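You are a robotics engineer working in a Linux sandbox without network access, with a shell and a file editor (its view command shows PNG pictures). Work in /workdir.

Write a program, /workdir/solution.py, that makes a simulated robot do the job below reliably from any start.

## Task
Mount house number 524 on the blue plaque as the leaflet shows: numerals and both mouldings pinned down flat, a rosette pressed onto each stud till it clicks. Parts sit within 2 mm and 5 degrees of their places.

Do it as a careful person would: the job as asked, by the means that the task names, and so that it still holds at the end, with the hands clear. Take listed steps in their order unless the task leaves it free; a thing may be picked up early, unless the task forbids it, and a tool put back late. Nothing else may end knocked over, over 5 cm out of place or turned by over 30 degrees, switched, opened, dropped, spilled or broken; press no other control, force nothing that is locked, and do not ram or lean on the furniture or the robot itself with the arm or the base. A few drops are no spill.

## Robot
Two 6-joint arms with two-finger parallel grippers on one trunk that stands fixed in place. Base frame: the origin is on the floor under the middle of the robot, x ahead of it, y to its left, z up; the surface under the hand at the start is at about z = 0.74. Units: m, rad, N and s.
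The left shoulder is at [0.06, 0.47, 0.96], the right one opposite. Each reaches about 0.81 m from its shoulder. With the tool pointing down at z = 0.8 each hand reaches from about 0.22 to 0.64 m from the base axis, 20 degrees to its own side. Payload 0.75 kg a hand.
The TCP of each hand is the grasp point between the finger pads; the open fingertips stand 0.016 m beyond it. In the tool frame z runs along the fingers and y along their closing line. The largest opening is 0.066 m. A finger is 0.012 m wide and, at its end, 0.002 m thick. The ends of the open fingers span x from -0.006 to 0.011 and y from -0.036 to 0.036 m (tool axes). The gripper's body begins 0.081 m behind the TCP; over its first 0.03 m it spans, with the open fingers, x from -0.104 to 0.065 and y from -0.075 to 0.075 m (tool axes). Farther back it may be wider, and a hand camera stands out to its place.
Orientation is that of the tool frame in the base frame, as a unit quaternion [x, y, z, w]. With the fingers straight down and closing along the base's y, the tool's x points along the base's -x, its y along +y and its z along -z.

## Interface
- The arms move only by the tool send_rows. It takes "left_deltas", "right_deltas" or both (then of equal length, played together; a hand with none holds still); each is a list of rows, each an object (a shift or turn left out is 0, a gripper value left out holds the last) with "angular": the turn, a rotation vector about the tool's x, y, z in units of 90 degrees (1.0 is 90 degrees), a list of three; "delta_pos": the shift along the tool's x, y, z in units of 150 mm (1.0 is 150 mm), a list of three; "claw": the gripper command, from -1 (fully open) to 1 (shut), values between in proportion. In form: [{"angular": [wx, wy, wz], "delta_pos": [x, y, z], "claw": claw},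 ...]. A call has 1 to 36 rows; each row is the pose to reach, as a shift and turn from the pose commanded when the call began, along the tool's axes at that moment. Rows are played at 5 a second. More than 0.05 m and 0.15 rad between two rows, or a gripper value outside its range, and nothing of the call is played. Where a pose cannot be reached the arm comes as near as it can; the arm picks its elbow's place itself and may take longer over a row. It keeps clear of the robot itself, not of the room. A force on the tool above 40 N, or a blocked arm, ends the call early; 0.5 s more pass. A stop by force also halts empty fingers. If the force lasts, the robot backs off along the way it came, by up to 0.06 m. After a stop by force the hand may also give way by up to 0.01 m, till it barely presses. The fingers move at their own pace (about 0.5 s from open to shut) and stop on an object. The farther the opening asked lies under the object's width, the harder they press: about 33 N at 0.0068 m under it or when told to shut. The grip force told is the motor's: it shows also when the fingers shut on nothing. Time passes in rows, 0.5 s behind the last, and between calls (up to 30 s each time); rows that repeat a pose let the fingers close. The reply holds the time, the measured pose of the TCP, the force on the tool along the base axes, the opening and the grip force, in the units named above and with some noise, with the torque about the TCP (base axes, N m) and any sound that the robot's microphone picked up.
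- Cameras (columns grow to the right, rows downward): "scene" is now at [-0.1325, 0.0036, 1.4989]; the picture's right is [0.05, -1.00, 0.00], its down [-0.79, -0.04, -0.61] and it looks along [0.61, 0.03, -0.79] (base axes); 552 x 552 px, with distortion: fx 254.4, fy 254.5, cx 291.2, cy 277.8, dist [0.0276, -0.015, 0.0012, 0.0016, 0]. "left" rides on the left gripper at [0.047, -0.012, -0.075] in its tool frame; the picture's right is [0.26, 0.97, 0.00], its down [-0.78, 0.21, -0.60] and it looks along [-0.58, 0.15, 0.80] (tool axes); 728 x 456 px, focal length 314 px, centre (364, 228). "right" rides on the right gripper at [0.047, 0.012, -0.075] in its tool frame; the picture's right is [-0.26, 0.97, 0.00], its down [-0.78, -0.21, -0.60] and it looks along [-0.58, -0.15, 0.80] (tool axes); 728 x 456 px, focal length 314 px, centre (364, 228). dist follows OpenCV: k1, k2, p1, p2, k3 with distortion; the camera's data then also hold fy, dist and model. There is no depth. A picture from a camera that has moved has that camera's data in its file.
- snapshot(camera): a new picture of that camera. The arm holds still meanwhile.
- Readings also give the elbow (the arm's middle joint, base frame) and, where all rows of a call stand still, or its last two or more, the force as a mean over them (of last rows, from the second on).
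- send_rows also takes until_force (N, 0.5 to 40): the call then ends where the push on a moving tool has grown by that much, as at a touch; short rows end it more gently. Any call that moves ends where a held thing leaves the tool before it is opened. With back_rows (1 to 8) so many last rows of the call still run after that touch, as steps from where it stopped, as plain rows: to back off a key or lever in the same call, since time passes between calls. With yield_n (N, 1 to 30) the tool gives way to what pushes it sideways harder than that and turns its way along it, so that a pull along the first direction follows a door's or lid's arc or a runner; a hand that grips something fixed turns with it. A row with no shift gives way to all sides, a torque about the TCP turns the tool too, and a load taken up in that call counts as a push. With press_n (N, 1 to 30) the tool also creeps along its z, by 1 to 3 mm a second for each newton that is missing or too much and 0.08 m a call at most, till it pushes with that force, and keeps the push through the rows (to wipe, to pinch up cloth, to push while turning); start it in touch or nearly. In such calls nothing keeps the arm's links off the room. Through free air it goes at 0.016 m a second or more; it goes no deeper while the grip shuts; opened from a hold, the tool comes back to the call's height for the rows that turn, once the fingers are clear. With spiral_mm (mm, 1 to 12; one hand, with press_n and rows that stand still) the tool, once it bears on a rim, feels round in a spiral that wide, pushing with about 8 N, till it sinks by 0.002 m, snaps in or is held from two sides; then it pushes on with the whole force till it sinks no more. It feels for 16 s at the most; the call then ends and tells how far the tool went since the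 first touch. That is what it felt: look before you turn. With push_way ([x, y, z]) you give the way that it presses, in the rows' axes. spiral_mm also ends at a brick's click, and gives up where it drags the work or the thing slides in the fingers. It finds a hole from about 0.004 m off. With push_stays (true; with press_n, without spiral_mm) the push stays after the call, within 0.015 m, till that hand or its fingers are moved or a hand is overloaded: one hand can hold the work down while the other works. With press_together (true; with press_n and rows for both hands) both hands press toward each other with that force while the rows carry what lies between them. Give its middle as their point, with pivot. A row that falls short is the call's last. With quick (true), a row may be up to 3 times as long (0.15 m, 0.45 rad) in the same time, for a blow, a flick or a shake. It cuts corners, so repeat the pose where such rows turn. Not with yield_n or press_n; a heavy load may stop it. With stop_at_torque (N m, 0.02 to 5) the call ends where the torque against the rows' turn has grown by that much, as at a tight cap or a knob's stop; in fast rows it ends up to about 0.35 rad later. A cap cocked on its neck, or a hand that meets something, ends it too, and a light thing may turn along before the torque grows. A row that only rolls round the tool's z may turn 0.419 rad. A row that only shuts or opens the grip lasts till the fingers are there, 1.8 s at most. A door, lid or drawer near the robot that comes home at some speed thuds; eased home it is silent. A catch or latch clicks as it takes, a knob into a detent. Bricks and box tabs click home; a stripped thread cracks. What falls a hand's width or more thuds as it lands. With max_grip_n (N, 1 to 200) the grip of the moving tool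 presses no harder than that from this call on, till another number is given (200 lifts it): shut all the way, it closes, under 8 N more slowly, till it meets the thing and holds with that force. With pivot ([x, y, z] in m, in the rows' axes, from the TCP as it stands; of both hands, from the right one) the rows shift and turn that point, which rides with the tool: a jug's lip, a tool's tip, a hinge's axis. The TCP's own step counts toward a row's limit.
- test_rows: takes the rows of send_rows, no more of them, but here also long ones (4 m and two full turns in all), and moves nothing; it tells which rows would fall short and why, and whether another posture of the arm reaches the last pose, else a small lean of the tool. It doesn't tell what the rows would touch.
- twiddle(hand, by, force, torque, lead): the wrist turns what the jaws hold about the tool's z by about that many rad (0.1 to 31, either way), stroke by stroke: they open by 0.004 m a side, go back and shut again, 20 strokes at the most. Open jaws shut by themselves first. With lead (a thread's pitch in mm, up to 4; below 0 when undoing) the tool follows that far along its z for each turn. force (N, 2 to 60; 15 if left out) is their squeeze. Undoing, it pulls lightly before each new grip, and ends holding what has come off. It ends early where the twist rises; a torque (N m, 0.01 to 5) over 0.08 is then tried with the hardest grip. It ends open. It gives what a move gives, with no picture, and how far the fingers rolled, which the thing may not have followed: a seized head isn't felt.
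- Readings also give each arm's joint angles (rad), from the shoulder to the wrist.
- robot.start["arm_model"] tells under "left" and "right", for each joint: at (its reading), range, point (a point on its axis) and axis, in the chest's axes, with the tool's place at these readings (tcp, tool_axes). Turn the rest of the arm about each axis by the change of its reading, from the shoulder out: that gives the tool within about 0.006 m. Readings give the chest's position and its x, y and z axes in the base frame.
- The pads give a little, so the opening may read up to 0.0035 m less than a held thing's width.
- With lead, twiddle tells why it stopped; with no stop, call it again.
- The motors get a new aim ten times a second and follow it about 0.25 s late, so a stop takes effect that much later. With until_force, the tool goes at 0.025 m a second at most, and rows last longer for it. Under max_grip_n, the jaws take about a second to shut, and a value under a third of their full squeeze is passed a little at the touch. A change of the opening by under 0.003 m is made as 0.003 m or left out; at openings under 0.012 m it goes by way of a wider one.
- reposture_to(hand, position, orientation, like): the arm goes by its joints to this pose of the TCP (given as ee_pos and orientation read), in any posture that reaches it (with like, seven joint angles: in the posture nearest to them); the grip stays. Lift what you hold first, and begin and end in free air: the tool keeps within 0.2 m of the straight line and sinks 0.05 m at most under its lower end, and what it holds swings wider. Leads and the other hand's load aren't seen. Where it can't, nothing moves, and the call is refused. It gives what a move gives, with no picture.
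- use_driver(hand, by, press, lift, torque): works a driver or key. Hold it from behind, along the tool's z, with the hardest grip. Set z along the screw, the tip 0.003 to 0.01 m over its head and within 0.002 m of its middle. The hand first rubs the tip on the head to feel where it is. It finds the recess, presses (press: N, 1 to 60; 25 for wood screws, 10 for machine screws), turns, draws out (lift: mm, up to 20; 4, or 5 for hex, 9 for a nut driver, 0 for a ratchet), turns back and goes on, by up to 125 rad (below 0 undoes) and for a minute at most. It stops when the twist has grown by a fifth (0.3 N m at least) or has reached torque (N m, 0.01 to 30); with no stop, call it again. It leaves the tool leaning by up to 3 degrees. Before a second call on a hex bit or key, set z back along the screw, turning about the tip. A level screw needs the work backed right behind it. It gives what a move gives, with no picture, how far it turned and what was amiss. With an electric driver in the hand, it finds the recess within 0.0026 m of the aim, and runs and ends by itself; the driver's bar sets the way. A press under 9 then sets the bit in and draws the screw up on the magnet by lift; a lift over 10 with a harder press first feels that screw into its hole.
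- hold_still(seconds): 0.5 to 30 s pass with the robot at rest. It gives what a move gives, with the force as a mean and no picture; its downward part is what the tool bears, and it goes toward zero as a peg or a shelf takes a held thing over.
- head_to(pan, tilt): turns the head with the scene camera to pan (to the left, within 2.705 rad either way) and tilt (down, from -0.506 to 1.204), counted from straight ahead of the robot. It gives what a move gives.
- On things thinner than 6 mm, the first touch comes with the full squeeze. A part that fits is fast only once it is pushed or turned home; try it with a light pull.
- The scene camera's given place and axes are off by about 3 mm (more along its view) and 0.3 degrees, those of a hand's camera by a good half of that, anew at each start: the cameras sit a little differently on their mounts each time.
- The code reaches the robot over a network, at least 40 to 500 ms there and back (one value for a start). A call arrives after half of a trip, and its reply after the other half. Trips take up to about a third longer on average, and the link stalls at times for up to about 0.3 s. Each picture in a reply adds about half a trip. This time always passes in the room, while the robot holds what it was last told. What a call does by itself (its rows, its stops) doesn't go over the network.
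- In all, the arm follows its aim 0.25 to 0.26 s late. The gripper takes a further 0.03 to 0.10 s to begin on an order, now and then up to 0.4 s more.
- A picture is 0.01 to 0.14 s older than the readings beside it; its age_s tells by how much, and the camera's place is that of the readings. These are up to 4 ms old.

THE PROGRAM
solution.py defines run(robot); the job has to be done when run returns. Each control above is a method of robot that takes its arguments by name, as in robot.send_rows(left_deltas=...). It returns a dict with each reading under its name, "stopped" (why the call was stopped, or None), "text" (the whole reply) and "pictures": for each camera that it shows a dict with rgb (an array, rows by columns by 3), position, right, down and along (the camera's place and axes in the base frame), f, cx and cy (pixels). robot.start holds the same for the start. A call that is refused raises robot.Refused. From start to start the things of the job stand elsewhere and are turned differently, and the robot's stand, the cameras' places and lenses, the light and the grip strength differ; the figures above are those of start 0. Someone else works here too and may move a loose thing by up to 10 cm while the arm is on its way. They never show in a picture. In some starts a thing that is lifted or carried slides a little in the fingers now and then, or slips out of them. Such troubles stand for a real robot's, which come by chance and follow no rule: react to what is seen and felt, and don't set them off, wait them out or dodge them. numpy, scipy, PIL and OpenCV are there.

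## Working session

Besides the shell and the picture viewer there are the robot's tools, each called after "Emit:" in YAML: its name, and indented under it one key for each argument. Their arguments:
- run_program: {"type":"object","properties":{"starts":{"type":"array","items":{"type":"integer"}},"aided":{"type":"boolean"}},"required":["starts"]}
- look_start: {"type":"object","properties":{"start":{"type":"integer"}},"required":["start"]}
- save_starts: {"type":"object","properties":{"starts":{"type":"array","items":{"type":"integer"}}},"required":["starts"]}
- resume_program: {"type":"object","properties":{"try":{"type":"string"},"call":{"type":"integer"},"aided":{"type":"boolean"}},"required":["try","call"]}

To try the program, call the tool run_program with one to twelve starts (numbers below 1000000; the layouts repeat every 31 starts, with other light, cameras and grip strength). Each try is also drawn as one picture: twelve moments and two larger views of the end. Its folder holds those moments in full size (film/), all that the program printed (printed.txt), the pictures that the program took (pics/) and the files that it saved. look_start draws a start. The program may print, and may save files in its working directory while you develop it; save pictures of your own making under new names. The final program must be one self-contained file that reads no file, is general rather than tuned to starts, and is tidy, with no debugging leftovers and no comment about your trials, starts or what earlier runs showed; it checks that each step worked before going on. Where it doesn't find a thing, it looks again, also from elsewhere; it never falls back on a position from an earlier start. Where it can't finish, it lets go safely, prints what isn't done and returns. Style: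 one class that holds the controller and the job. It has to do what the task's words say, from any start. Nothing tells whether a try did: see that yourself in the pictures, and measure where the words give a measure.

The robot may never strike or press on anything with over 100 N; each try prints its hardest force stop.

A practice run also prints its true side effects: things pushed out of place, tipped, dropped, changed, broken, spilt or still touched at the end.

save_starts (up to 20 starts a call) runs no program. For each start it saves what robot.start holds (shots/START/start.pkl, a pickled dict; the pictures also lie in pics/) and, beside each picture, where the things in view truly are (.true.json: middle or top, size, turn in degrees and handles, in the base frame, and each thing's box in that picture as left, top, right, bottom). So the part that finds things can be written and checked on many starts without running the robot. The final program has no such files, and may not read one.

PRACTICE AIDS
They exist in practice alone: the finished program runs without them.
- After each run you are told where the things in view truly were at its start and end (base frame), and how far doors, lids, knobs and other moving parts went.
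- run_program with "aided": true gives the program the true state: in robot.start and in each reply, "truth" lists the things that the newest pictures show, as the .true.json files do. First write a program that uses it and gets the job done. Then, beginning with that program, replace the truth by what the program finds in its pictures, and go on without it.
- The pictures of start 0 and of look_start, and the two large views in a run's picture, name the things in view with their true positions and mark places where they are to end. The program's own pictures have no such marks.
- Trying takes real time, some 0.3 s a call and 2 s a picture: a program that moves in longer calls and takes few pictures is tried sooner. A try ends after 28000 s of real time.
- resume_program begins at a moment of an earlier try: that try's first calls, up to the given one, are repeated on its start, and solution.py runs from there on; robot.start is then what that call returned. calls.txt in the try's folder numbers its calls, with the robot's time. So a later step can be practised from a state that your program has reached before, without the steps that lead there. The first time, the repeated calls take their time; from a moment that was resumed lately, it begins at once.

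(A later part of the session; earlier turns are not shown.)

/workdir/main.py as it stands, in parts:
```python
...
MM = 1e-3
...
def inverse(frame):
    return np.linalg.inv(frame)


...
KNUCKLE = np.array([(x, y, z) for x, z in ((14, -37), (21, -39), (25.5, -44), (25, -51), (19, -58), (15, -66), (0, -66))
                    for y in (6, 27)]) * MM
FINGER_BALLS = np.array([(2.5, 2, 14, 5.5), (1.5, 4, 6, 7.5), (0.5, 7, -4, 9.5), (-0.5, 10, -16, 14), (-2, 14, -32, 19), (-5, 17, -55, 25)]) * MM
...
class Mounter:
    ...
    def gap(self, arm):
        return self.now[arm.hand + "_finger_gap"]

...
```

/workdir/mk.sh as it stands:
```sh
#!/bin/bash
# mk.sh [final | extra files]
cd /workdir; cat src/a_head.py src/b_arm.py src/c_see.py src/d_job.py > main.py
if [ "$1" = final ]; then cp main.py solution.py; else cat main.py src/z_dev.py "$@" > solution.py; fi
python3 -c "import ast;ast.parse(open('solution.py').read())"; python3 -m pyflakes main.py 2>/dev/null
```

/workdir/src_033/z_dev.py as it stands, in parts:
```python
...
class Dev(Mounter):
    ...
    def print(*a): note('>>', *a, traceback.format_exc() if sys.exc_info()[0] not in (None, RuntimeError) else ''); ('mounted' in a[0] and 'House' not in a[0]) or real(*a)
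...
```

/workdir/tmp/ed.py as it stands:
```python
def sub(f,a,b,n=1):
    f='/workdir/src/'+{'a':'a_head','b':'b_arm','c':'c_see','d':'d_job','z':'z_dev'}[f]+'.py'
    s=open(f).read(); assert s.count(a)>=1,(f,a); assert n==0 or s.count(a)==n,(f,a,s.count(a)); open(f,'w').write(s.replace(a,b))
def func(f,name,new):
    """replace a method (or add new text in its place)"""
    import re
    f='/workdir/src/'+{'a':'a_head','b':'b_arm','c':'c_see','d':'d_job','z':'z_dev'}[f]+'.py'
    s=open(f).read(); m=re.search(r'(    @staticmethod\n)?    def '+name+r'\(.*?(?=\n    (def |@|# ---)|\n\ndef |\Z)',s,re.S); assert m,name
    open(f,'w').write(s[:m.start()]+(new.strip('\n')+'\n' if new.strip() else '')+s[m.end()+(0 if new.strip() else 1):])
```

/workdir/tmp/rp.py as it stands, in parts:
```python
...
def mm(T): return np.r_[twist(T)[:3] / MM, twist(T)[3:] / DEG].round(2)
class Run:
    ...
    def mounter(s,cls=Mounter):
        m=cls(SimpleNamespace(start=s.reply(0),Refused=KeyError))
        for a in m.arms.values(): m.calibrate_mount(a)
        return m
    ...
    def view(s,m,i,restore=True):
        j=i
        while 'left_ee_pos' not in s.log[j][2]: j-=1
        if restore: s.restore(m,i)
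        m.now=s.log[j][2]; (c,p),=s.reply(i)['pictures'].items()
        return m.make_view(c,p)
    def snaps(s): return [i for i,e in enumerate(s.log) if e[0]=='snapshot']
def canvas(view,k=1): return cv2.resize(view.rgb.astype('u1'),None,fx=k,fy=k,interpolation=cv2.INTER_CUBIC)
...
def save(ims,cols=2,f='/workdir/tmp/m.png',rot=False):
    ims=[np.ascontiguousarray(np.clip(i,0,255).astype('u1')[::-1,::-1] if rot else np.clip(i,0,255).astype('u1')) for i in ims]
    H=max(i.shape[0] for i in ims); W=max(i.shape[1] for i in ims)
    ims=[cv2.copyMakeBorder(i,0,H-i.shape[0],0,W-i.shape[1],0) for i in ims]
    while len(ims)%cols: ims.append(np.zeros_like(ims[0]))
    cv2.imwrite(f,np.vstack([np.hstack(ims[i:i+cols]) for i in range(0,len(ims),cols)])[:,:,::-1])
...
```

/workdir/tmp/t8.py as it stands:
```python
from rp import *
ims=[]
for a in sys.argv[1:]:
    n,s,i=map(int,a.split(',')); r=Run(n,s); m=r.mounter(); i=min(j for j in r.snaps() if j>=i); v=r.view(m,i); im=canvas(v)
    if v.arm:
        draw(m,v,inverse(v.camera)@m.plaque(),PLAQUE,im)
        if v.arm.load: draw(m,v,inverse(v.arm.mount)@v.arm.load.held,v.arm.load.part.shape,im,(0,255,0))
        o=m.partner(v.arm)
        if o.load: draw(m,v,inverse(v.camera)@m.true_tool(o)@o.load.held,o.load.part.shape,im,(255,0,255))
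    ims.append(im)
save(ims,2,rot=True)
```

Emit:
run_program:
  starts: [25,29,28,10]
  aided: true

```text
start 25: the program ran to its end; ended at 910 s after 474 calls; force stops 0; side effects: none; picture: runs/035_start25/film.png
truly, at the start (base frame, m): blue house plaque middle [0.46, 0.041, 0.752], turned 150.0 degrees; numeral five middle [0.597, 0.272, 0.755], turned -87.0 degrees; numeral two middle [0.485, 0.302, 0.755], turned -87.0 degrees; numeral four middle [0.588, 0.428, 0.755], turned -87.0 degrees; gold moulding middle [0.562, -0.311, 0.755], turned -4.0 degrees; gold moulding middle [0.558, -0.366, 0.755], turned -4.0 degrees; gold rosette middle [0.466, -0.434, 0.75], turned 86.0 degrees; gold rosette middle [0.524, -0.439, 0.75], turned 86.0 degrees; gold rosette middle [0.582, -0.443, 0.75], turned 86.0 degrees; gold rosette middle [0.64, -0.447, 0.75], turned 86.0 degrees; trim tray middle [0.557, -0.381, 0.747], turned -94.0 degrees; orange t-shirt middle [0.497, -0.64, 0.775], its own corners (two of the hem, then the upper outer ends) [[0.416, -0.635, 0.742], [0.492, -0.617, 0.741], [0.513, -0.738, 0.741], [0.436, -0.567, 0.743]], the middle of its top edge [0.589, -0.693, 0.742], 17% lying open; numeral three middle [0.481, 0.385, 0.755], turned -87.0 degrees; numeral tray middle [0.538, 0.347, 0.747], turned -87.0 degrees
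truly, at the end (base frame, m): blue house plaque middle [0.419, -0.006, 0.752], turned 161.0 degrees; numeral five middle [0.489, -0.018, 0.76], turned 161.0 degrees; numeral two middle [0.423, 0.006, 0.76], turned 161.0 degrees; numeral four middle [0.357, 0.028, 0.76], turned 161.0 degrees; gold moulding middle [0.533, -0.278, 0.759], turned -5.0 degrees; gold moulding middle [0.44, 0.053, 0.76], turned -19.0 degrees; gold rosette middle [0.466, -0.434, 0.75], turned 86.0 degrees; gold rosette middle [0.524, -0.439, 0.75], turned 86.0 degrees; gold rosette middle [0.582, -0.443, 0.75], turned 86.0 degrees; gold rosette middle [0.64, -0.447, 0.75], turned 86.0 degrees; orange t-shirt middle [0.497, -0.64, 0.775], its own corners (two of the hem, then the upper outer ends) [[0.416, -0.635, 0.742], [0.492, -0.617, 0.741], [0.513, -0.738, 0.741], [0.436, -0.567, 0.743]], the middle of its top edge [0.589, -0.693, 0.742], 17% lying open; numeral three middle [0.481, 0.386, 0.755], turned -87.0 degrees; trim tray middle [0.557, -0.381, 0.747], turned -94.0 degrees; numeral tray middle [0.538, 0.347, 0.747], turned -87.0 degrees; numeral seven middle [0.593, 0.35, 0.755], turned -87.0 degrees
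numeral 5: TEST DROP; trying again
numeral 2: TEST DROP tilted; trying again
numeral 4: TEST DROP; trying again
lower moulding: TEST DROP; trying again
lower moulding: the part is no longer where it was; trying again
upper moulding: TEST DROP; trying again
upper moulding: the hands cannot meet round the part; trying again
upper moulding: the hands cannot meet round the part; trying again
upper moulding: the part does not lie still; trying again
upper moulding: the part is no longer where it was; trying again
upper moulding: the part is no longer where it was; trying again
upper moulding: the part is no longer where it was; trying again
upper moulding: the part is no longer where it was; trying again
upper moulding: the part is no longer where it was; trying again
upper moulding: the part is no longer where it was; trying again
upper moulding: the part is no longer where it was; trying again
upper moulding: the part does not lie still; trying again
Not done: upper moulding, upper left rosette, upper right rosette, lower left rosette, lower right rosette

start 29: the program ran to its end; ended at 2336 s after 1107 calls; force stops 0; side effects: none; picture: runs/035_start29/film.png
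truly, at the start (base frame, m): blue house plaque middle [0.467, -0.07, 0.752], turned -32.0 degrees; numeral five middle [0.538, 0.203, 0.755], turned -114.0 degrees; numeral two middle [0.452, 0.281, 0.755], turned -114.0 degrees; numeral four middle [0.601, 0.346, 0.755], turned -114.0 degrees; gold moulding middle [0.597, -0.366, 0.755], turned -6.0 degrees; gold moulding middle [0.591, -0.42, 0.755], turned -6.0 degrees; gold rosette middle [0.497, -0.486, 0.75], turned 84.0 degrees; gold rosette middle [0.555, -0.492, 0.75], turned 84.0 degrees; gold rosette middle [0.613, -0.498, 0.75], turned 84.0 degrees; gold rosette middle [0.67, -0.504, 0.75], turned 84.0 degrees; numeral tray middle [0.519, 0.297, 0.747], turned -114.0 degrees; numeral seven middle [0.569, 0.275, 0.755], turned -114.0 degrees; trim tray middle [0.59, -0.435, 0.747], turned -96.0 degrees; numeral three middle [0.486, 0.357, 0.755], turned -114.0 degrees
truly, at the end (base frame, m): blue house plaque middle [0.367, -0.042, 0.752], turned -63.0 degrees; numeral five middle [0.325, 0.015, 0.76], turned -63.0 degrees; numeral two middle [0.356, -0.047, 0.76], turned -63.0 degrees; numeral four middle [0.388, -0.11, 0.76], turned -63.0 degrees; gold moulding middle [0.408, -0.034, 0.769], turned -63.0 degrees; gold moulding middle [0.592, -0.42, 0.755], turned -6.0 degrees; gold rosette middle [0.497, -0.486, 0.75], turned 84.0 degrees; gold rosette middle [0.555, -0.492, 0.75], turned 84.0 degrees; gold rosette middle [0.613, -0.498, 0.75], turned 84.0 degrees; gold rosette middle [0.67, -0.504, 0.75], turned 84.0 degrees; orange t-shirt middle [0.497, -0.69, 0.775], its own corners (two of the hem, then the upper outer ends) [[0.416, -0.685, 0.742], [0.492, -0.667, 0.741], [0.513, -0.788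, 0.741], [0.436, -0.617, 0.743]], the middle of its top edge [0.589, -0.743, 0.742], 17% lying open; numeral three middle [0.486, 0.357, 0.755], turned -114.0 degrees; trim tray middle [0.59, -0.435, 0.747], turned -96.0 degrees; numeral tray middle [0.519, 0.297, 0.747], turned -114.0 degrees; numeral seven middle [0.569, 0.275, 0.755], turned -114.0 degrees
numeral 5: TEST DROP; trying again
numeral 2: TEST DROP tilted; trying again
numeral 4: TEST DROP; trying again
upper moulding: TEST DROP; trying again
upper moulding: the part did not find its place; trying again
upper moulding: the part did not find its place; trying again
upper moulding: the part did not find its place; trying again
upper moulding: the part did not find its place; trying again
upper moulding: the part is no longer where it was; trying again
upper moulding: the part is no longer where it was; trying again
upper moulding: the part did not find its place; trying again
upper moulding: the part did not find its place; trying again
upper moulding: the part is no longer where it was; trying again
upper moulding: the part did not find its place; trying again
upper moulding: not seated; trying again
Not done: upper moulding, lower moulding, upper left rosette, upper right rosette, lower left rosette, lower right rosette

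start 28: the program ran to its end; ended at 969 s after 372 calls; force stops 0; side effects: none; picture: runs/035_start28/film.png
truly, at the start (base frame, m): blue house plaque middle [0.502, -0.047, 0.752], turned 179.0 degrees; numeral five middle [0.579, 0.245, 0.755], turned -88.0 degrees; numeral two middle [0.468, 0.276, 0.755], turned -88.0 degrees; numeral four middle [0.574, 0.4, 0.755], turned -88.0 degrees; gold moulding middle [0.574, -0.311, 0.755], turned 2.0 degrees; gold moulding middle [0.576, -0.366, 0.755], turned 2.0 degrees; gold rosette middle [0.492, -0.445, 0.75], turned 92.0 degrees; gold rosette middle [0.55, -0.442, 0.75], turned 92.0 degrees; gold rosette middle [0.608, -0.44, 0.75], turned 92.0 degrees; gold rosette middle [0.666, -0.438, 0.75], turned 92.0 degrees; trim tray middle [0.576, -0.381, 0.747], turned -88.0 degrees; numeral tray middle [0.522, 0.32, 0.747], turned -88.0 degrees; numeral three middle [0.465, 0.36, 0.755], turned -88.0 degrees; numeral seven middle [0.577, 0.323, 0.755], turned -88.0 degrees; orange t-shirt middle [0.497, -0.64, 0.775], its own corners (two of the hem, then the upper outer ends) [[0.416, -0.635, 0.742], [0.492, -0.617, 0.741], [0.513, -0.738, 0.741], [0.436, -0.567, 0.743]], the middle of its top edge [0.589, -0.693, 0.742], 17% lying open
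truly, at the end (base frame, m): blue house plaque middle [0.345, -0.013, 0.752], turned 119.0 degrees; numeral five middle [0.509, 0.158, 0.762], turned 153.0 degrees; numeral two middle [0.468, 0.278, 0.755], turned -88.0 degrees; numeral four middle [0.575, 0.401, 0.755], turned -88.0 degrees; gold moulding middle [0.574, -0.311, 0.755], turned 2.0 degrees; gold moulding middle [0.576, -0.366, 0.755], turned 2.0 degrees; gold rosette middle [0.55, -0.442, 0.75], turned 92.0 degrees; gold rosette middle [0.608, -0.44, 0.75], turned 92.0 degrees; gold rosette middle [0.666, -0.438, 0.75], turned 92.0 degrees; orange t-shirt middle [0.497, -0.64, 0.775], its own corners (two of the hem, then the upper outer ends) [[0.416, -0.635, 0.742], [0.492, -0.617, 0.741], [0.513, -0.738, 0.741], [0.436, -0.567, 0.743]], the middle of its top edge [0.589, -0.693, 0.742], 17% lying open; numeral three middle [0.466, 0.362, 0.755], turned -88.0 degrees; trim tray middle [0.576, -0.381, 0.747], turned -88.0 degrees; numeral tray middle [0.522, 0.322, 0.747], turned -88.0 degrees; numeral seven middle [0.577, 0.324, 0.755], turned -88.0 degrees
numeral 5: TEST DROP tilted; trying again
numeral 5: the part is no longer where it was; trying again
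numeral 5: the part is not to be found; trying again
numeral 5: the part is no longer where it was; trying again
numeral 5: the part is no longer where it was; trying again
numeral 5: the part is no longer where it was; trying again
numeral 5: the part is no longer where it was; trying again
numeral 5: the part is no longer where it was; trying again
numeral 5: the part is no longer where it was; trying again
numeral 5: the part is no longer where it was; trying again
numeral 5: the part is no longer where it was; trying again
numeral 5: the part is no longer where it was; trying again
Not done: numeral 5, numeral 2, numeral 4, upper moulding, lower moulding, upper left rosette, upper right rosette, lower left rosette, lower right rosette

start 10: the program ran to its end; ended at 2203 s after 1026 calls; force stops 0; side effects: none; picture: runs/035_start10/film.png
truly, at the start (base frame, m): blue house plaque middle [0.458, 0.094, 0.752], turned 143.0 degrees; numeral five middle [0.602, 0.338, 0.755], turned -90.0 degrees; numeral two middle [0.492, 0.374, 0.755], turned -90.0 degrees; numeral four middle [0.602, 0.494, 0.755], turned -90.0 degrees; gold moulding middle [0.55, -0.232, 0.755], turned 5.0 degrees; gold moulding middle [0.555, -0.287, 0.755], turned 5.0 degrees; gold rosette middle [0.475, -0.369, 0.75], turned 95.0 degrees; gold rosette middle [0.532, -0.364, 0.75], turned 95.0 degrees; gold rosette middle [0.59, -0.359, 0.75], turned 95.0 degrees; gold rosette middle [0.648, -0.354, 0.75], turned 95.0 degrees; trim tray middle [0.556, -0.302, 0.747], turned -85.0 degrees; orange t-shirt middle [0.497, -0.54, 0.775], its own corners (two of the hem, then the upper outer ends) [[0.417, -0.535, 0.742], [0.492, -0.517, 0.741], [0.514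, -0.638, 0.741], [0.436, -0.467, 0.743]], the middle of its top edge [0.589, -0.592, 0.742], 17% lying open; numeral three middle [0.492, 0.458, 0.755], turned -90.0 degrees; numeral tray middle [0.547, 0.416, 0.747], turned -90.0 degrees
truly, at the end (base frame, m): blue house plaque middle [0.362, 0.066, 0.752], turned 73.0 degrees; numeral five middle [0.354, -0.004, 0.76], turned 73.0 degrees; numeral two middle [0.374, 0.063, 0.76], turned 73.0 degrees; numeral four middle [0.394, 0.13, 0.76], turned 73.0 degrees; gold moulding middle [0.422, 0.048, 0.76], turned -107.0 degrees; gold moulding middle [0.325, 0.077, 0.76], turned 73.0 degrees; gold rosette middle [0.33, 0.005, 0.776], turned -41.0 degrees; gold rosette middle [0.37, 0.211, 0.767], turned 149.0 degrees; gold rosette middle [0.377, -0.084, 0.765], turned 116.0 degrees; gold rosette middle [0.458, 0.184, 0.765], turned 57.0 degrees; orange t-shirt middle [0.501, -0.547, 0.768], its own corners (two of the hem, then the upper outer ends) [[0.417, -0.535, 0.742], [0.492, -0.517, 0.742], [0.514, -0.638, 0.741], [0.437, -0.467, 0.743]], the middle of its top edge [0.589, -0.592, 0.742], 18% lying open; numeral three middle [0.492, 0.458, 0.755], turned -90.0 degrees; numeral tray middle [0.547, 0.416, 0.747], turned -90.0 degrees; numeral seven middle [0.602, 0.417, 0.755], turned -90.0 degrees; trim tray middle [0.556, -0.303, 0.747], turned -85.0 degrees
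numeral 5: TEST DROP; trying again
numeral 2: TEST DROP tilted; trying again
numeral 4: TEST DROP tilted; trying again
lower moulding: TEST DROP; trying again
upper moulding: TEST DROP; trying again
upper moulding: not seated; trying again
upper moulding: not seated; trying again
lower right rosette: TEST DROP; trying again
upper right rosette: TEST DROP tilted; trying again
lower left rosette: TEST DROP tilted; trying again
upper left rosette: TEST DROP tilted; trying again
upper left rosette: the part is no longer where it was; trying again
upper left rosette: the part is no longer where it was; trying again
upper left rosette: the part is no longer where it was; trying again
upper left rosette: the part is no longer where it was; trying again
upper left rosette: the part is no longer where it was; trying again
upper left rosette: the part is no longer where it was; trying again
upper left rosette: the part is no longer where it was; trying again
upper left rosette: the part is no longer where it was; trying again
upper left rosette: the part is not to be found; trying again
upper left rosette: the part is no longer where it was; trying again
upper left rosette: the part is no longer where it was; trying again
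Not done: upper left rosette
```

```bash
cd /workdir/tmp; F='creep\|glide\|  plaque\|offered\|recover\|in step\|sink'; echo 28; awk '/TEST DROP/{p=1} p' ../runs/035_start28/notes.txt | grep -v "$F" | cut -c1-150 | head -36; echo 25; awk '/upper moulding: TEST DROP/{p=1} p' ../runs/035_start25/notes.txt | grep -v "$F" | cut -c1-190 | head -50
```

```text
28
  55 >> numeral 5: TEST DROP tilted; trying again 
  60   spot None
  60   TRUTH ('numeral five', [0.509, 0.158, 0.762], 153.0, 90) mine tilt None
  62   spot None
  62   TRUTH ('numeral five', [0.509, 0.158, 0.762], 153.0, 90) mine tilt None
  64   spot None
  64   TRUTH ('numeral five', [0.509, 0.158, 0.762], 153.0, 90) mine tilt None
  66   spot None
  66   TRUTH ('numeral five', [0.509, 0.158, 0.762], 153.0, 90) mine tilt None
  68   spot None
  68   TRUTH ('numeral five', [0.509, 0.158, 0.762], 153.0, 90) mine tilt None
  70   spot None
  70   TRUTH ('numeral five', [0.509, 0.158, 0.762], 153.0, 90) mine tilt None
  82   spot None
  82   TRUTH ('numeral five', [0.509, 0.158, 0.762], 153.0, 90) mine tilt None
  84   spot None
  84   TRUTH ('numeral five', [0.509, 0.158, 0.762], 153.0, 90) mine tilt None
  87   spot None
  87   TRUTH ('numeral five', [0.509, 0.158, 0.762], 153.0, 90) mine tilt None
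  89   spot None
  89   TRUTH ('numeral five', [0.509, 0.158, 0.762], 153.0, 90) mine tilt None
  91   spot sup 0.62 n 135 sides [38 23 40 48] [ 470.2  276.3  747.7 -133.3  118.7   -5.3]
  91   TRUTH ('numeral five', [0.509, 0.158, 0.762], 153.0, 90) mine tilt 176
  91 drag left [-0.14  -0.046] [-0.02  -0.035] expect [392.4 105.5 144.6]
 103 drag right [-0.14   0.046] [-0.06  -0.104] expect [379.6  28.8 129.9]
 116 grip left 48 placer right lean 180 tilt 176 strain 0.05 inf
 120   recognise sup 0.36 n 79 sides [15 19 21 34] [ 465.2  276.5  754.  -133.9  118.3   -2.1] tilt 178 [(178, 0.36, 0.3)]
 120   spot None
 120   TRUTH ('numeral five', [0.509, 0.158, 0.762], 153.0, 90) mine tilt None
 120 >> numeral 5: the part is no longer where it was; trying again 
 124   spot None
 124   TRUTH ('numeral five', [0.509, 0.158, 0.762], 153.0, 90) mine tilt None
 126   spot None
 126   TRUTH ('numeral five', [0.509, 0.158, 0.762], 153.0, 90) mine tilt None
 128   spot None
 128   TRUTH ('numeral five', [0.509, 0.158, 0.762], 153.0, 90) mine tilt None
25
 299 >> upper moulding: TEST DROP; trying again 
 303   spot sup 0.72 n 243 sides [  4   8  75 156] [ 533.9 -283.6  752.1    4.1   11.   174.7]
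 303   TRUTH ('gold moulding', [0.532, -0.277, 0.755], -5.0, 64) mine tilt 8
 303 grip right 12 placer right lean 0 tilt 8 strain 0.16 0.03
 306   recognise sup 0.87 n 291 sides [  3   3 133 153] [ 531.9 -281.   761.     6.7    3.4  174.5] tilt 5 [(5, 0.87, 0.93), (89, 0.88, 0.43), (175, 0.85, -0.0), (92, 0.88, 0.38)]
 309   refine pick sup 0.95 n 223 sides [  0   4 106 113] [ 532.2 -281.2  760.6    5.3   -0.7  174.7] d [-0.4  0.2 -0.4 -2.7  0.8  0.1]
 310   hold right err [-0.4  0.8  0.2 -0.   0.1  0. ]
 311   gap 0.0096 F [14.5, 5.7, -0.6]
 313   recognise sup 0.70 n 87 sides [ 0  0  5 82] [ 530.4 -286.5  814.1   -5.2 -124.9  124.5] tilt 90 [(90, 0.78, 0.51), (90, 0.7, 0.64)]
 313   load sup 0.90 [ 0  0 16 98] [ -0.2   3.5  -4.5 -90.    3.2   3.6] gap 0.0096
 313 >> upper moulding: the hands cannot meet round the part; trying again 
 314 >> upper moulding: the hands cannot meet round the part; trying again 
 315 put down
 324   spot sup 0.97 n 267 sides [  0   4 135 128] [ 515.1 -280.6  776.4    7.5   17.8  174.3]
 324   TRUTH ('gold moulding', [0.533, -0.278, 0.759], -5.0, 137) mine tilt 13
 324 grip right 12 placer right lean 0 tilt 13 strain 0.41 0.03
 327   recognise sup 0.74 n 250 sides [  0   6 133 113] [ 541.1 -277.3  777.1    7.2   25.9  173.1] tilt 18 [(18, 0.74, 0.8), (112, 0.72, -0.1), (163, 0.73, -0.12), (69, 0.71, 0.55)]
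 327   spot sup 0.92 n 308 sides [  8   5 156 144] [ 526.5 -280.8  765.3    5.8  -11.9  173.7]
 327   TRUTH ('gold moulding', [0.533, -0.278, 0.759], -5.0, 137) mine tilt 9
 327 grip right 12 placer right lean 0 tilt 9 strain 0.2 0.03
 330   recognise sup 0.87 n 293 sides [ 10   0 146 137] [ 528.1 -282.3  768.7    5.4  -22.2  172.8] tilt 15 [(15, 0.87, 0.93), (72, 0.85, 0.45), (166, 0.87, 0.02), (109, 0.87, 0.19)]
 330   spot sup 0.84 n 261 sides [  0   5 135 122] [ 499.7 -278.2  781.1    8.    -0.2  174.6]
 330   TRUTH ('gold moulding', [0.533, -0.278, 0.759], -5.0, 137) mine tilt 5
 330 grip right 12 placer right lean 0 tilt 5 strain 0.08 0.03
 334   recognise sup 0.82 n 276 sides [  0   4 138 135] [ 499.3 -276.9  780.4    6.9   -3.2  174.4] tilt 5 [(5, 0.82, 0.88), (82, 0.81, 0.36), (175, 0.81, 0.16), (98, 0.81, 0.01)]
 334   spot sup 0.94 n 317 sides [  9   5 157 151] [ 525.4 -281.4  767.4    6.7  -18.5  173. ]
 334   TRUTH ('gold moulding', [0.533, -0.278, 0.759], -5.0, 137) mine tilt 13
 334 grip right 12 placer right lean 0 tilt 13 strain 0.42 0.03
 337   recognise sup 0.85 n 286 sides [ 10   0 144 132] [ 528.1 -283.   768.7    5.3  -27.4  172.1] tilt 18 [(18, 0.85, 0.91), (68, 0.84, 0.44), (162, 0.88, 0.02), (113, 0.85, 0.47)]
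 337   spot sup 0.81 n 245 sides [  0   5 130 111] [ 493.2 -279.   783.1    6.6   -1.9  174.8]
 337   TRUTH ('gold moulding', [0.533, -0.278, 0.759], -5.0, 137) mine tilt 4
 337 >> upper moulding: the part does not lie still; trying again 
 341   spot sup 0.97 n 277 sides [  0   4 141 132] [ 522.3 -280.9  774.5    9.5   18.5  174.3]
 341   TRUTH ('gold moulding', [0.533, -0.278, 0.759], -5.0, 137) mine tilt 14
 341 grip right 3 placer right lean 0 tilt 14 strain 0.73 0.03
 345   recognise sup 0.93 n 235 sides [  7   0 118 111] [ 546.7 -287.2  769.    -2.5  -94.9  146.6] tilt 66 [(19, 0.94, 1.0), (115, 0.92, 0.5), (162, 0.94, 0.46), (66, 0.93, 1.01)]
 345   spot sup 0.96 n 167 sides [ 1  0 82 84] [ 603.2 -286.8  782.2    3.6    0.9  174.6]
 345   TRUTH ('gold moulding', [0.533, -0.278, 0.759], -5.0, 137) mine tilt 2
 345 >> upper moulding: the part is no longer where it was; trying again 
 349   spot sup 0.96 n 321 sides [ 14   6 154 147] [ 530.6 -282.4  762.1    6.9  -15.8  173. ]
 349   TRUTH ('gold moulding', [0.533, -0.278, 0.759], -5.0, 137) mine tilt 11
 349 grip right 12 placer right lean 0 tilt 11 strain 0.33 0.03
 352   recognise sup 0.89 n 299 sides [  8   0 151 140] [ 528.4 -282.7  766.5    5.1  -28.6  171.8] tilt 19 [(19, 0.89, 0.94), (68, 0.87, 0.47), (161, 0.89, 0.04), (113, 0.87, 0.46)]
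 352   spot sup 0.86 n 236 sides [  0   3 120 113] [ 475.1 -276.4  783.6    6.3   -0.6  174.7]
 352   TRUTH ('gold moulding', [0.533, -0.278, 0.759], -5.0, 137) mine tilt 4
 352 grip right 12 placer right lean 0 tilt 4 strain 0.05 0.03
 355   recognise sup 0.80 n 267 sides [  0   4 135 129] [ 488.5 -276.1  783.6    6.    -2.3  174.5] tilt 4 [(4, 0.8, 0.86), (83, 0.79, 0.36), (176, 0.79, 0.17), (98, 0.79, -0.01)]
 355   spot sup 0.93 n 314 sides [  5   5 157 148] [ 523.5 -281.5  768.     6.7  -18.5  173. ]
 355   TRUTH ('gold moulding', [0.533, -0.278, 0.759], -5.0, 137) mine tilt 13
 355 grip right 12 placer right lean 0 tilt 13 strain 0.42 0.03
```

```bash
cd /workdir/runs; grep -H ">>.*\(left the tool\|slipped\)" 02[3-9]*/notes.txt 03*/notes.txt | sed 's/notes.txt://; s/the held thing left.*//' | cut -c1-110; cd ../tmp; F='creep\|glide\|  plaque\|offered\|recover\|in step\|sink'; echo 29; awk '/upper moulding: TEST DROP/{p=1} p' ../runs/035_start29/notes.txt | grep -v "$F" | cut -c1-190 | head -32
```

```text
023_start1/  36 >> numeral 5: stopped in row 10 (left hand): 
026_start11/ 244 >> upper right rosette: stopped in row 7 (left hand): 
027_start30/ 242 >> upper left rosette: stopped in row 26 (right hand): 
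027_start30/ 261 >> upper left rosette: stopped in row 9 (right hand): 
028_start13/ 155 >> lower moulding: stopped in row 9 (right hand): 
028_start30/  63 >> numeral 2: stopped in row 10 (left hand): 
029_start2/  38 >> numeral 5: stopped in row 6 (left hand): 
029_start20/ 179 >> upper moulding: stopped in row 10 (right hand): 
029_start20/ 193 >> upper moulding: stopped in row 9 (right hand): 
029_start22/ 168 >> upper moulding: stopped in row 10 (right hand): 
033_start28/ 141 >> numeral 5: stopped in row 9 (left hand): 
033_start28/ 514 >> lower moulding: stopped in row 8 (right hand): 
033_start28/ 580 >> lower moulding: stopped in row 1 (left hand): 
033_start28/ 663 >> lower moulding: stopped in row 9 (right hand): 
034_start43/  47 >> numeral 5: stopped in row 9 (left hand): 
29
 221 >> upper moulding: TEST DROP; trying again 
 225   spot sup 0.98 n 222 sides [  0   2  83 137] [ 476.1 -192.6  780.6    9.1   -9.5  171.6]
 225   TRUTH ('gold moulding', [0.488, -0.195, 0.763], -8.0, 15) mine tilt 9
 225 grip right 12 placer right lean 0 tilt 9 strain 0.21 0.05
 228   recognise sup 0.97 n 327 sides [  8   8 156 157] [ 486.2 -194.6  776.    13.3  -10.6  171. ] tilt 11 [(11, 0.97, 1.03), (80, 0.93, 0.94), (169, 0.97, 0.11), (101, 0.92, 0.68)]
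 231   refine pick sup 0.85 n 201 sides [  0   8 113  80] [ 486.  -194.7  776.3   13.4  -11.7  170.8] d [ 0.2  0.1  0.2 -0.8 -0.2 -0. ]
 232   hold right err [ 1.1 -0.4 -0.5  0.  -0.2 -0.2]
 233   gap 0.0111 F [5.6, 1.6, 5.3]
 235   load sup 0.99 [ 0  0 81 25] [-1.2  1.1  0.8 -0.  -0.2  0.2] gap 0.0111
 237   load sup 0.86 [ 0  0 63 26] [-1.1  1.7 -2.6  0.  -0.1  0.1] gap 0.0111
 240   load sup 0.98 [ 0  0 78 25] [-1.1  1.5 -2.6  0.  -0.7  0.1] gap 0.0111
 242     wiggle at [ 4.  -3.7  7.  -0.9 -0.5 -0.6] F -6.3
 245   load sup 0.94 [ 0  0 78 17] [-1.1  1.6 -2.9  0.  -0.3  0.2] gap 0.0111
 245   standing sup 0.78 [ 0  0 76  3] [-1.1  1.6 -2.9  0.  -0.3  0.2]
 247   load sup 0.93 [ 0  0 79 16] [-1.1  1.6 -2.9  0.  -0.2  0.1] gap 0.0111
 250   load sup 0.93 [ 0  0 78 17] [-1.1  1.6 -2.9  0.  -0.1  0.2] gap 0.0111
 252     wiggle at [ 3.  -2.1  6.7 -0.5 -0.3 -0.6] F -4.4
 255   load sup 0.91 [ 0  0 79 14] [-1.1  1.5 -3.   0.   0.3  0.1] gap 0.0111
 257   load sup 0.82 [ 0  0 62 20] [-1.1  1.7 -2.9  0.1  0.9  0. ] gap 0.0111
 260   load sup 0.97 [ 0  0 82 21] [ 4.5  1.4 -2.7  0.   3.8  0.7] gap 0.0111
 262     wiggle at [ 2.9  0.3 14.3  0.2  0.1 -0.6] F 2.0
 264   load sup 0.87 [ 0  0 62 23] [ 4.5  1.6 -3.2  0.1  6.5  0.4] gap 0.0111
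 264   standing sup 0.62 [ 0  0 38 26] [ 4.5  1.6 -3.2  0.1  6.5  0.4]
 266   load sup 0.87 [ 0  0 62 23] [-1.5  1.7 -2.6  0.1  6.   0.3] gap 0.0111
 269   load sup 1.00 [ 0  0 77 23] [-1.5  1.6 -3.3  0.1  6.6  0.5] gap 0.0111
 271     wiggle at [ 3.3 -3.2  6.  -0.6 -0.5 -0.5] F 4.9
 274   load sup 1.00 [ 0  0 74 23] [-7.5  1.6 -3.1  0.1  7.5  0.3] gap 0.0111
 276   load sup 0.99 [ 0  0 73 23] [-7.5  1.7 -3.4  0.1  8.   0.4] gap 0.0111
 279   load sup 1.00 [ 0  0 74 22] [-7.5  1.7 -3.4  0.1  8.7  0.3] gap 0.0111
 282     wiggle at [-2.2 -3.1  6.3 -0.5 -0.3 -0.3] F 8.4
 285   load sup 1.00 [ 0  0 78 22] [-7.9  1.4 -2.9  0.1 11.5  0.9] gap 0.0111
 287   load sup 0.98 [ 0  0 75 22] [-7.9  1.6 -2.9  0.1 12.   0.8] gap 0.0111
```

```bash
cd /workdir/tmp; awk '$1>=235 && $1<=260' ../runs/035_start29/notes.txt | cut -c1-170; python3 t8.py 35,29,231 35,29,237 35,29,240 35,29,245
```

```text
 235   load sup 0.99 [ 0  0 81 25] [-1.2  1.1  0.8 -0.  -0.2  0.2] gap 0.0111
 237   load sup 0.86 [ 0  0 63 26] [-1.1  1.7 -2.6  0.  -0.1  0.1] gap 0.0111
 237   plaque r rings 0 sup 0.87 n 201 d [-0.7 -0.5 -0.5  0.1 -0.   0.1] at [ 388.9 -107.8  -67.4]
 239     creep aim [ 0. -0. 15.] at [-0.3  0.4 16.4  0.3  0.1  0.1] F 3.3
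 240   load sup 0.98 [ 0  0 78 25] [-1.1  1.5 -2.6  0.  -0.7  0.1] gap 0.0111
 240   plaque r rings 0 sup 0.85 n 178 d [-0.3  0.  -0.2  0.1 -0.   0. ] at [ 388.7 -107.6  -67.4]
 241     creep aim [-0.  -0.   8.5] at [-1.   3.7 15.9  0.7  0.4  0.2] F 8.7
 242     wiggle at [ 4.  -3.7  7.  -0.9 -0.5 -0.6] F -6.3
 243     creep aim [-0. -0.  4.] at [ 2.2 -0.4  6.3 -0.3 -0.1 -0.3] F 8.9
 244     creep aim [-0. -0. -2.] at [ 2.2 -0.3  6.3 -0.3 -0.1 -0.3] F 14.8
 245   load sup 0.94 [ 0  0 78 17] [-1.1  1.6 -2.9  0.  -0.3  0.2] gap 0.0111
 245   plaque r rings 0 sup 0.90 n 194 d [-0.3  0.5 -0.4  0.  -0.  -0.1] at [ 388.9 -107.2  -67.5]
 245   standing sup 0.78 [ 0  0 76  3] [-1.1  1.6 -2.9  0.  -0.3  0.2]
 247   load sup 0.93 [ 0  0 79 16] [-1.1  1.6 -2.9  0.  -0.2  0.1] gap 0.0111
 247   plaque r rings 0 sup 0.86 n 183 d [-0.2  0.8 -0.1  0.1  0.   0. ] at [ 389.4 -106.9  -67.4]
 249     creep aim [-0.  0. 15.] at [ 0.9 -0.3 16.2 -0.2 -0.   0.1] F 3.3
 250   load sup 0.93 [ 0  0 78 17] [-1.1  1.6 -2.9  0.  -0.1  0.2] gap 0.0111
 250   plaque r rings 0 sup 0.93 n 196 d [-0.1 -0.2  0.   0.1 -0.  -0.1] at [ 389.  -107.   -67.5]
 251     creep aim [0.  0.  8.5] at [ 0.1  1.7 15.6  0.4  0.2 -0.2] F 13.8
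 252     wiggle at [ 3.  -2.1  6.7 -0.5 -0.3 -0.6] F -4.4
 253     creep aim [0. 0. 4.] at [ 2.  -1.   6.8 -0.2 -0.2 -0.2] F 6.9
 254     creep aim [ 0.  0. -2.] at [ 0.7  2.3  6.3  0.3  0.  -0.2] F 14.6
 255   load sup 0.91 [ 0  0 79 14] [-1.1  1.5 -3.   0.   0.3  0.1] gap 0.0111
 255   plaque r rings 0 sup 0.87 n 187 d [-1.5  3.2 -0.1  0.1  0.   0.1] at [ 391.3 -104.5  -67.4]
 257   load sup 0.82 [ 0  0 62 20] [-1.1  1.7 -2.9  0.1  0.9  0. ] gap 0.0111
 257   plaque r rings 0 sup 0.85 n 178 d [ 0.   0.2 -0.1  0.1 -0.   0.1] at [ 391.3 -104.7  -67.3]
 259     creep aim [ 0. -0. 15.] at [ 1.   0.4 15.6  0.1  0.2 -0.2] F 3.5
 260   load sup 0.97 [ 0  0 82 21] [ 4.5  1.4 -2.7  0.   3.8  0.7] gap 0.0111
 260   plaque r rings 0 sup 0.85 n 181 d [ 0.   0.2  0.1  0.1 -0.  -0. ] at [ 391.4 -104.6  -67.4]
```

View /workdir/tmp/m.png

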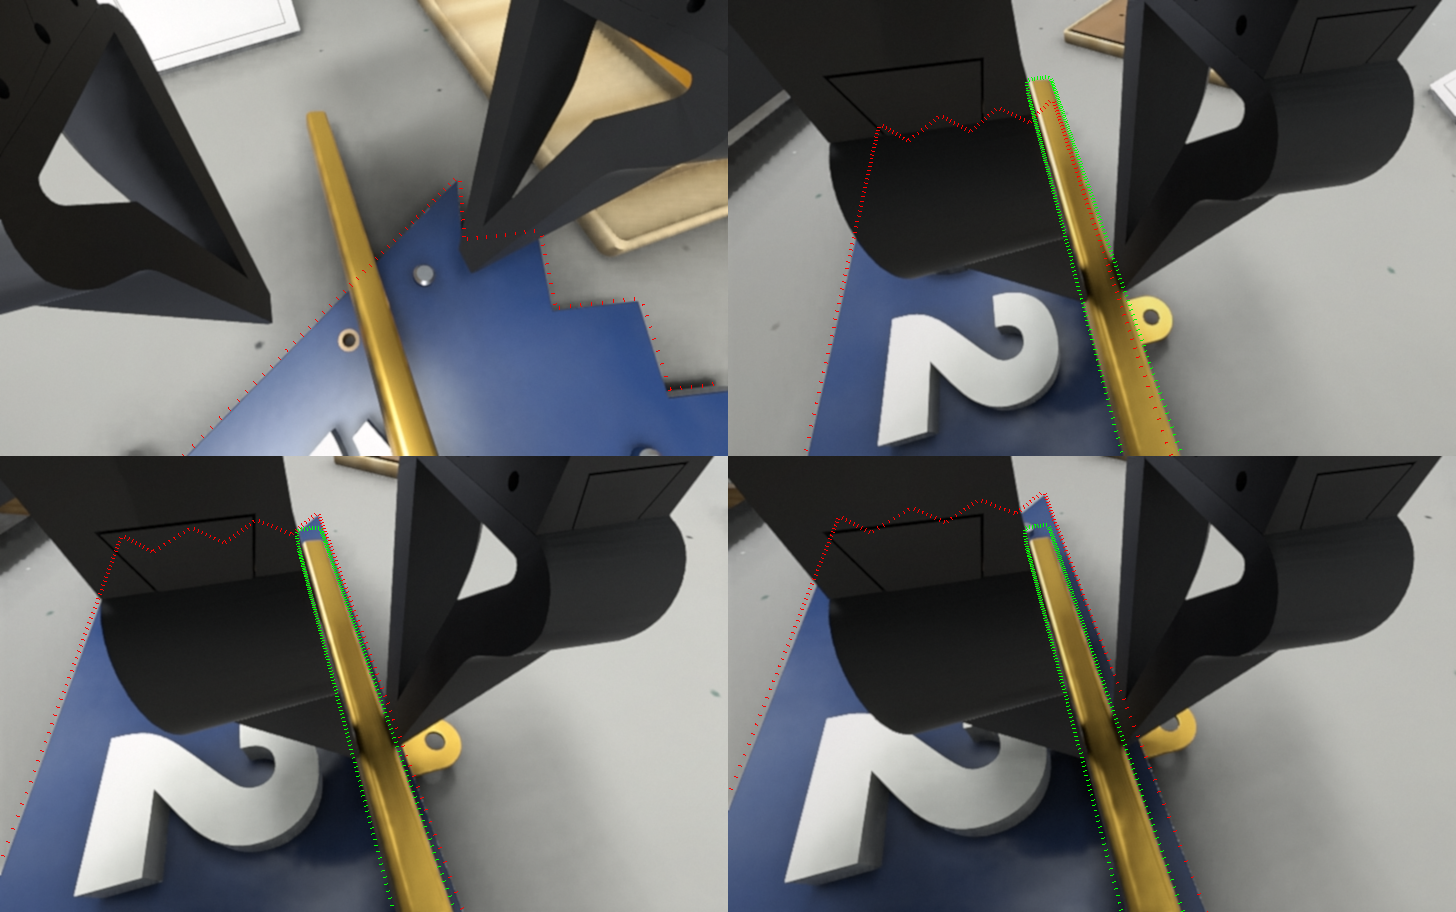

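```bash
cd /workdir/tmp; for d in ../runs/02[6-9]* ../runs/034*; do awk -v d=$(basename $d) '/=====/{p=/moulding/} p&&/  load sup/{gsub(/[\[\]]/," "); n++; if($5+$6<2) z++; s+=$5+$6} END{if(n) printf "%s:%d/%d(%.0f) ",d,z,n,s/n}' $d/notes.txt; done; cat > t16.py <<'E'
from rp import *
ims=[]
for a in sys.argv[1:]:
    n,s,i=map(int,a.split(',')); r=Run(n,s); m=r.mounter(); i=min(j for j in r.snaps() if j>=i and r.log[j][3]['arms'][r.log[j][1]['camera']]['load']); v=r.view(m,i); im=canvas(v)
    im=(255*(im/255)**.6).astype('u1')
    cs,_=cv2.findContours(1-v.free,cv2.RETR_LIST,cv2.CHAIN_APPROX_NONE); cv2.drawContours(im,cs,-1,(255,0,0),1)
    print(mm(inverse(v.arm.told_mount)@v.arm.mount),m.gap(v.arm))
    ims.append(im)
save(ims,2,rot=True)
E
python3 t16.py 35,29,240 34,40,143 33,25,283 34,41,40
```

```text
026_start11:0/8(4) 026_start3:2/17(6) 026_start4:23/52(3) 026_start5:1/11(6) 026_start7:0/8(7) 027_start12:3/11(2) 027_start26:0/8(8) 027_start27:0/8(8) 027_start3:0/11(8) 027_start30:0/14(8) 027_start4:0/11(6) 027_start8:0/8(4) 027_start9:0/11(6) 028_start13:0/8(8) 028_start14:0/14(6) 028_start15:0/8(8) 028_start16:0/8(8) 028_start30:0/8(8) 028_start4:0/8(7) 029_start17:0/8(8) 029_start18:0/8(7) 029_start19:0/11(8) 029_start20:0/8(8) 029_start21:0/8(8) 029_start22:0/8(8) 029_start6:0/11(6) 034_start40:0/14(8) 034_start41:0/8(8) 034_start42:0/8(7) 034_start43:0/8(5) 034_start44:0/8(8) 034_start45:0/8(7) 034_start46:0/8(8) 034_start47:0/8(8) [ 2.02 -0.69 -2.35  0.    0.03  0.  ] 0.0111
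[-1.88 -0.39 -2.31 -0.02 -0.03 -0.13] 0.0112
[ 1.45 -1.38 -0.4   0.04  0.04 -0.07] 0.0112
[ 0.16 -0.58  0.53  0.01  0.01  0.07] 0.0454
```

View /workdir/tmp/m.png

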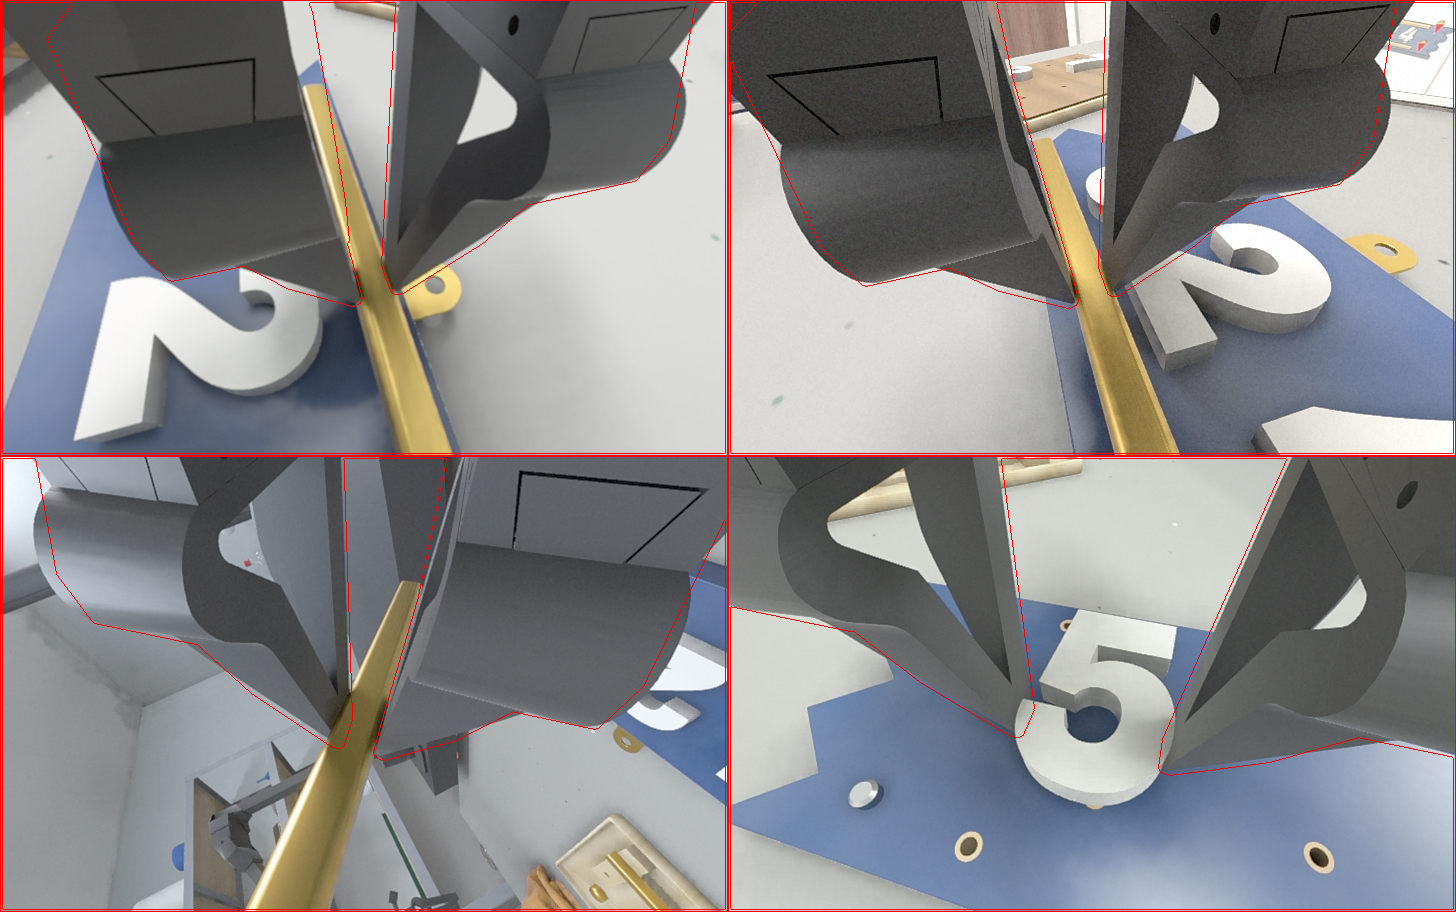

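```bash
cd /workdir/tmp; cat > e4.py <<'E'
from ed import *
sub('a','''                    for y in (6, 27)]) * MM''','''                    for y in (2.2 - 0.1 * z, 27)]) * MM''')
E
python3 e4.py; cd ..; ./mk.sh; cd tmp; python3 t16.py 35,29,240 27,12,150 28,14,190 34,43,150 34,45,150 33,25,283
```

```text
[ 2.02 -0.69 -2.35  0.    0.03  0.  ] 0.0111
[ 0.64 -0.91 -3.41 -0.01  0.02 -0.06] 0.011
[ 0.2  -1.   -4.89  0.03 -0.02  0.14] 0.0113
[-0.02 -1.17 -1.35  0.   -0.01 -0.04] 0.011
[ 0.54 -1.02  0.06 -0.    0.02 -0.01] 0.0112
[ 1.45 -1.38 -0.4   0.04  0.04 -0.07] 0.0112
```

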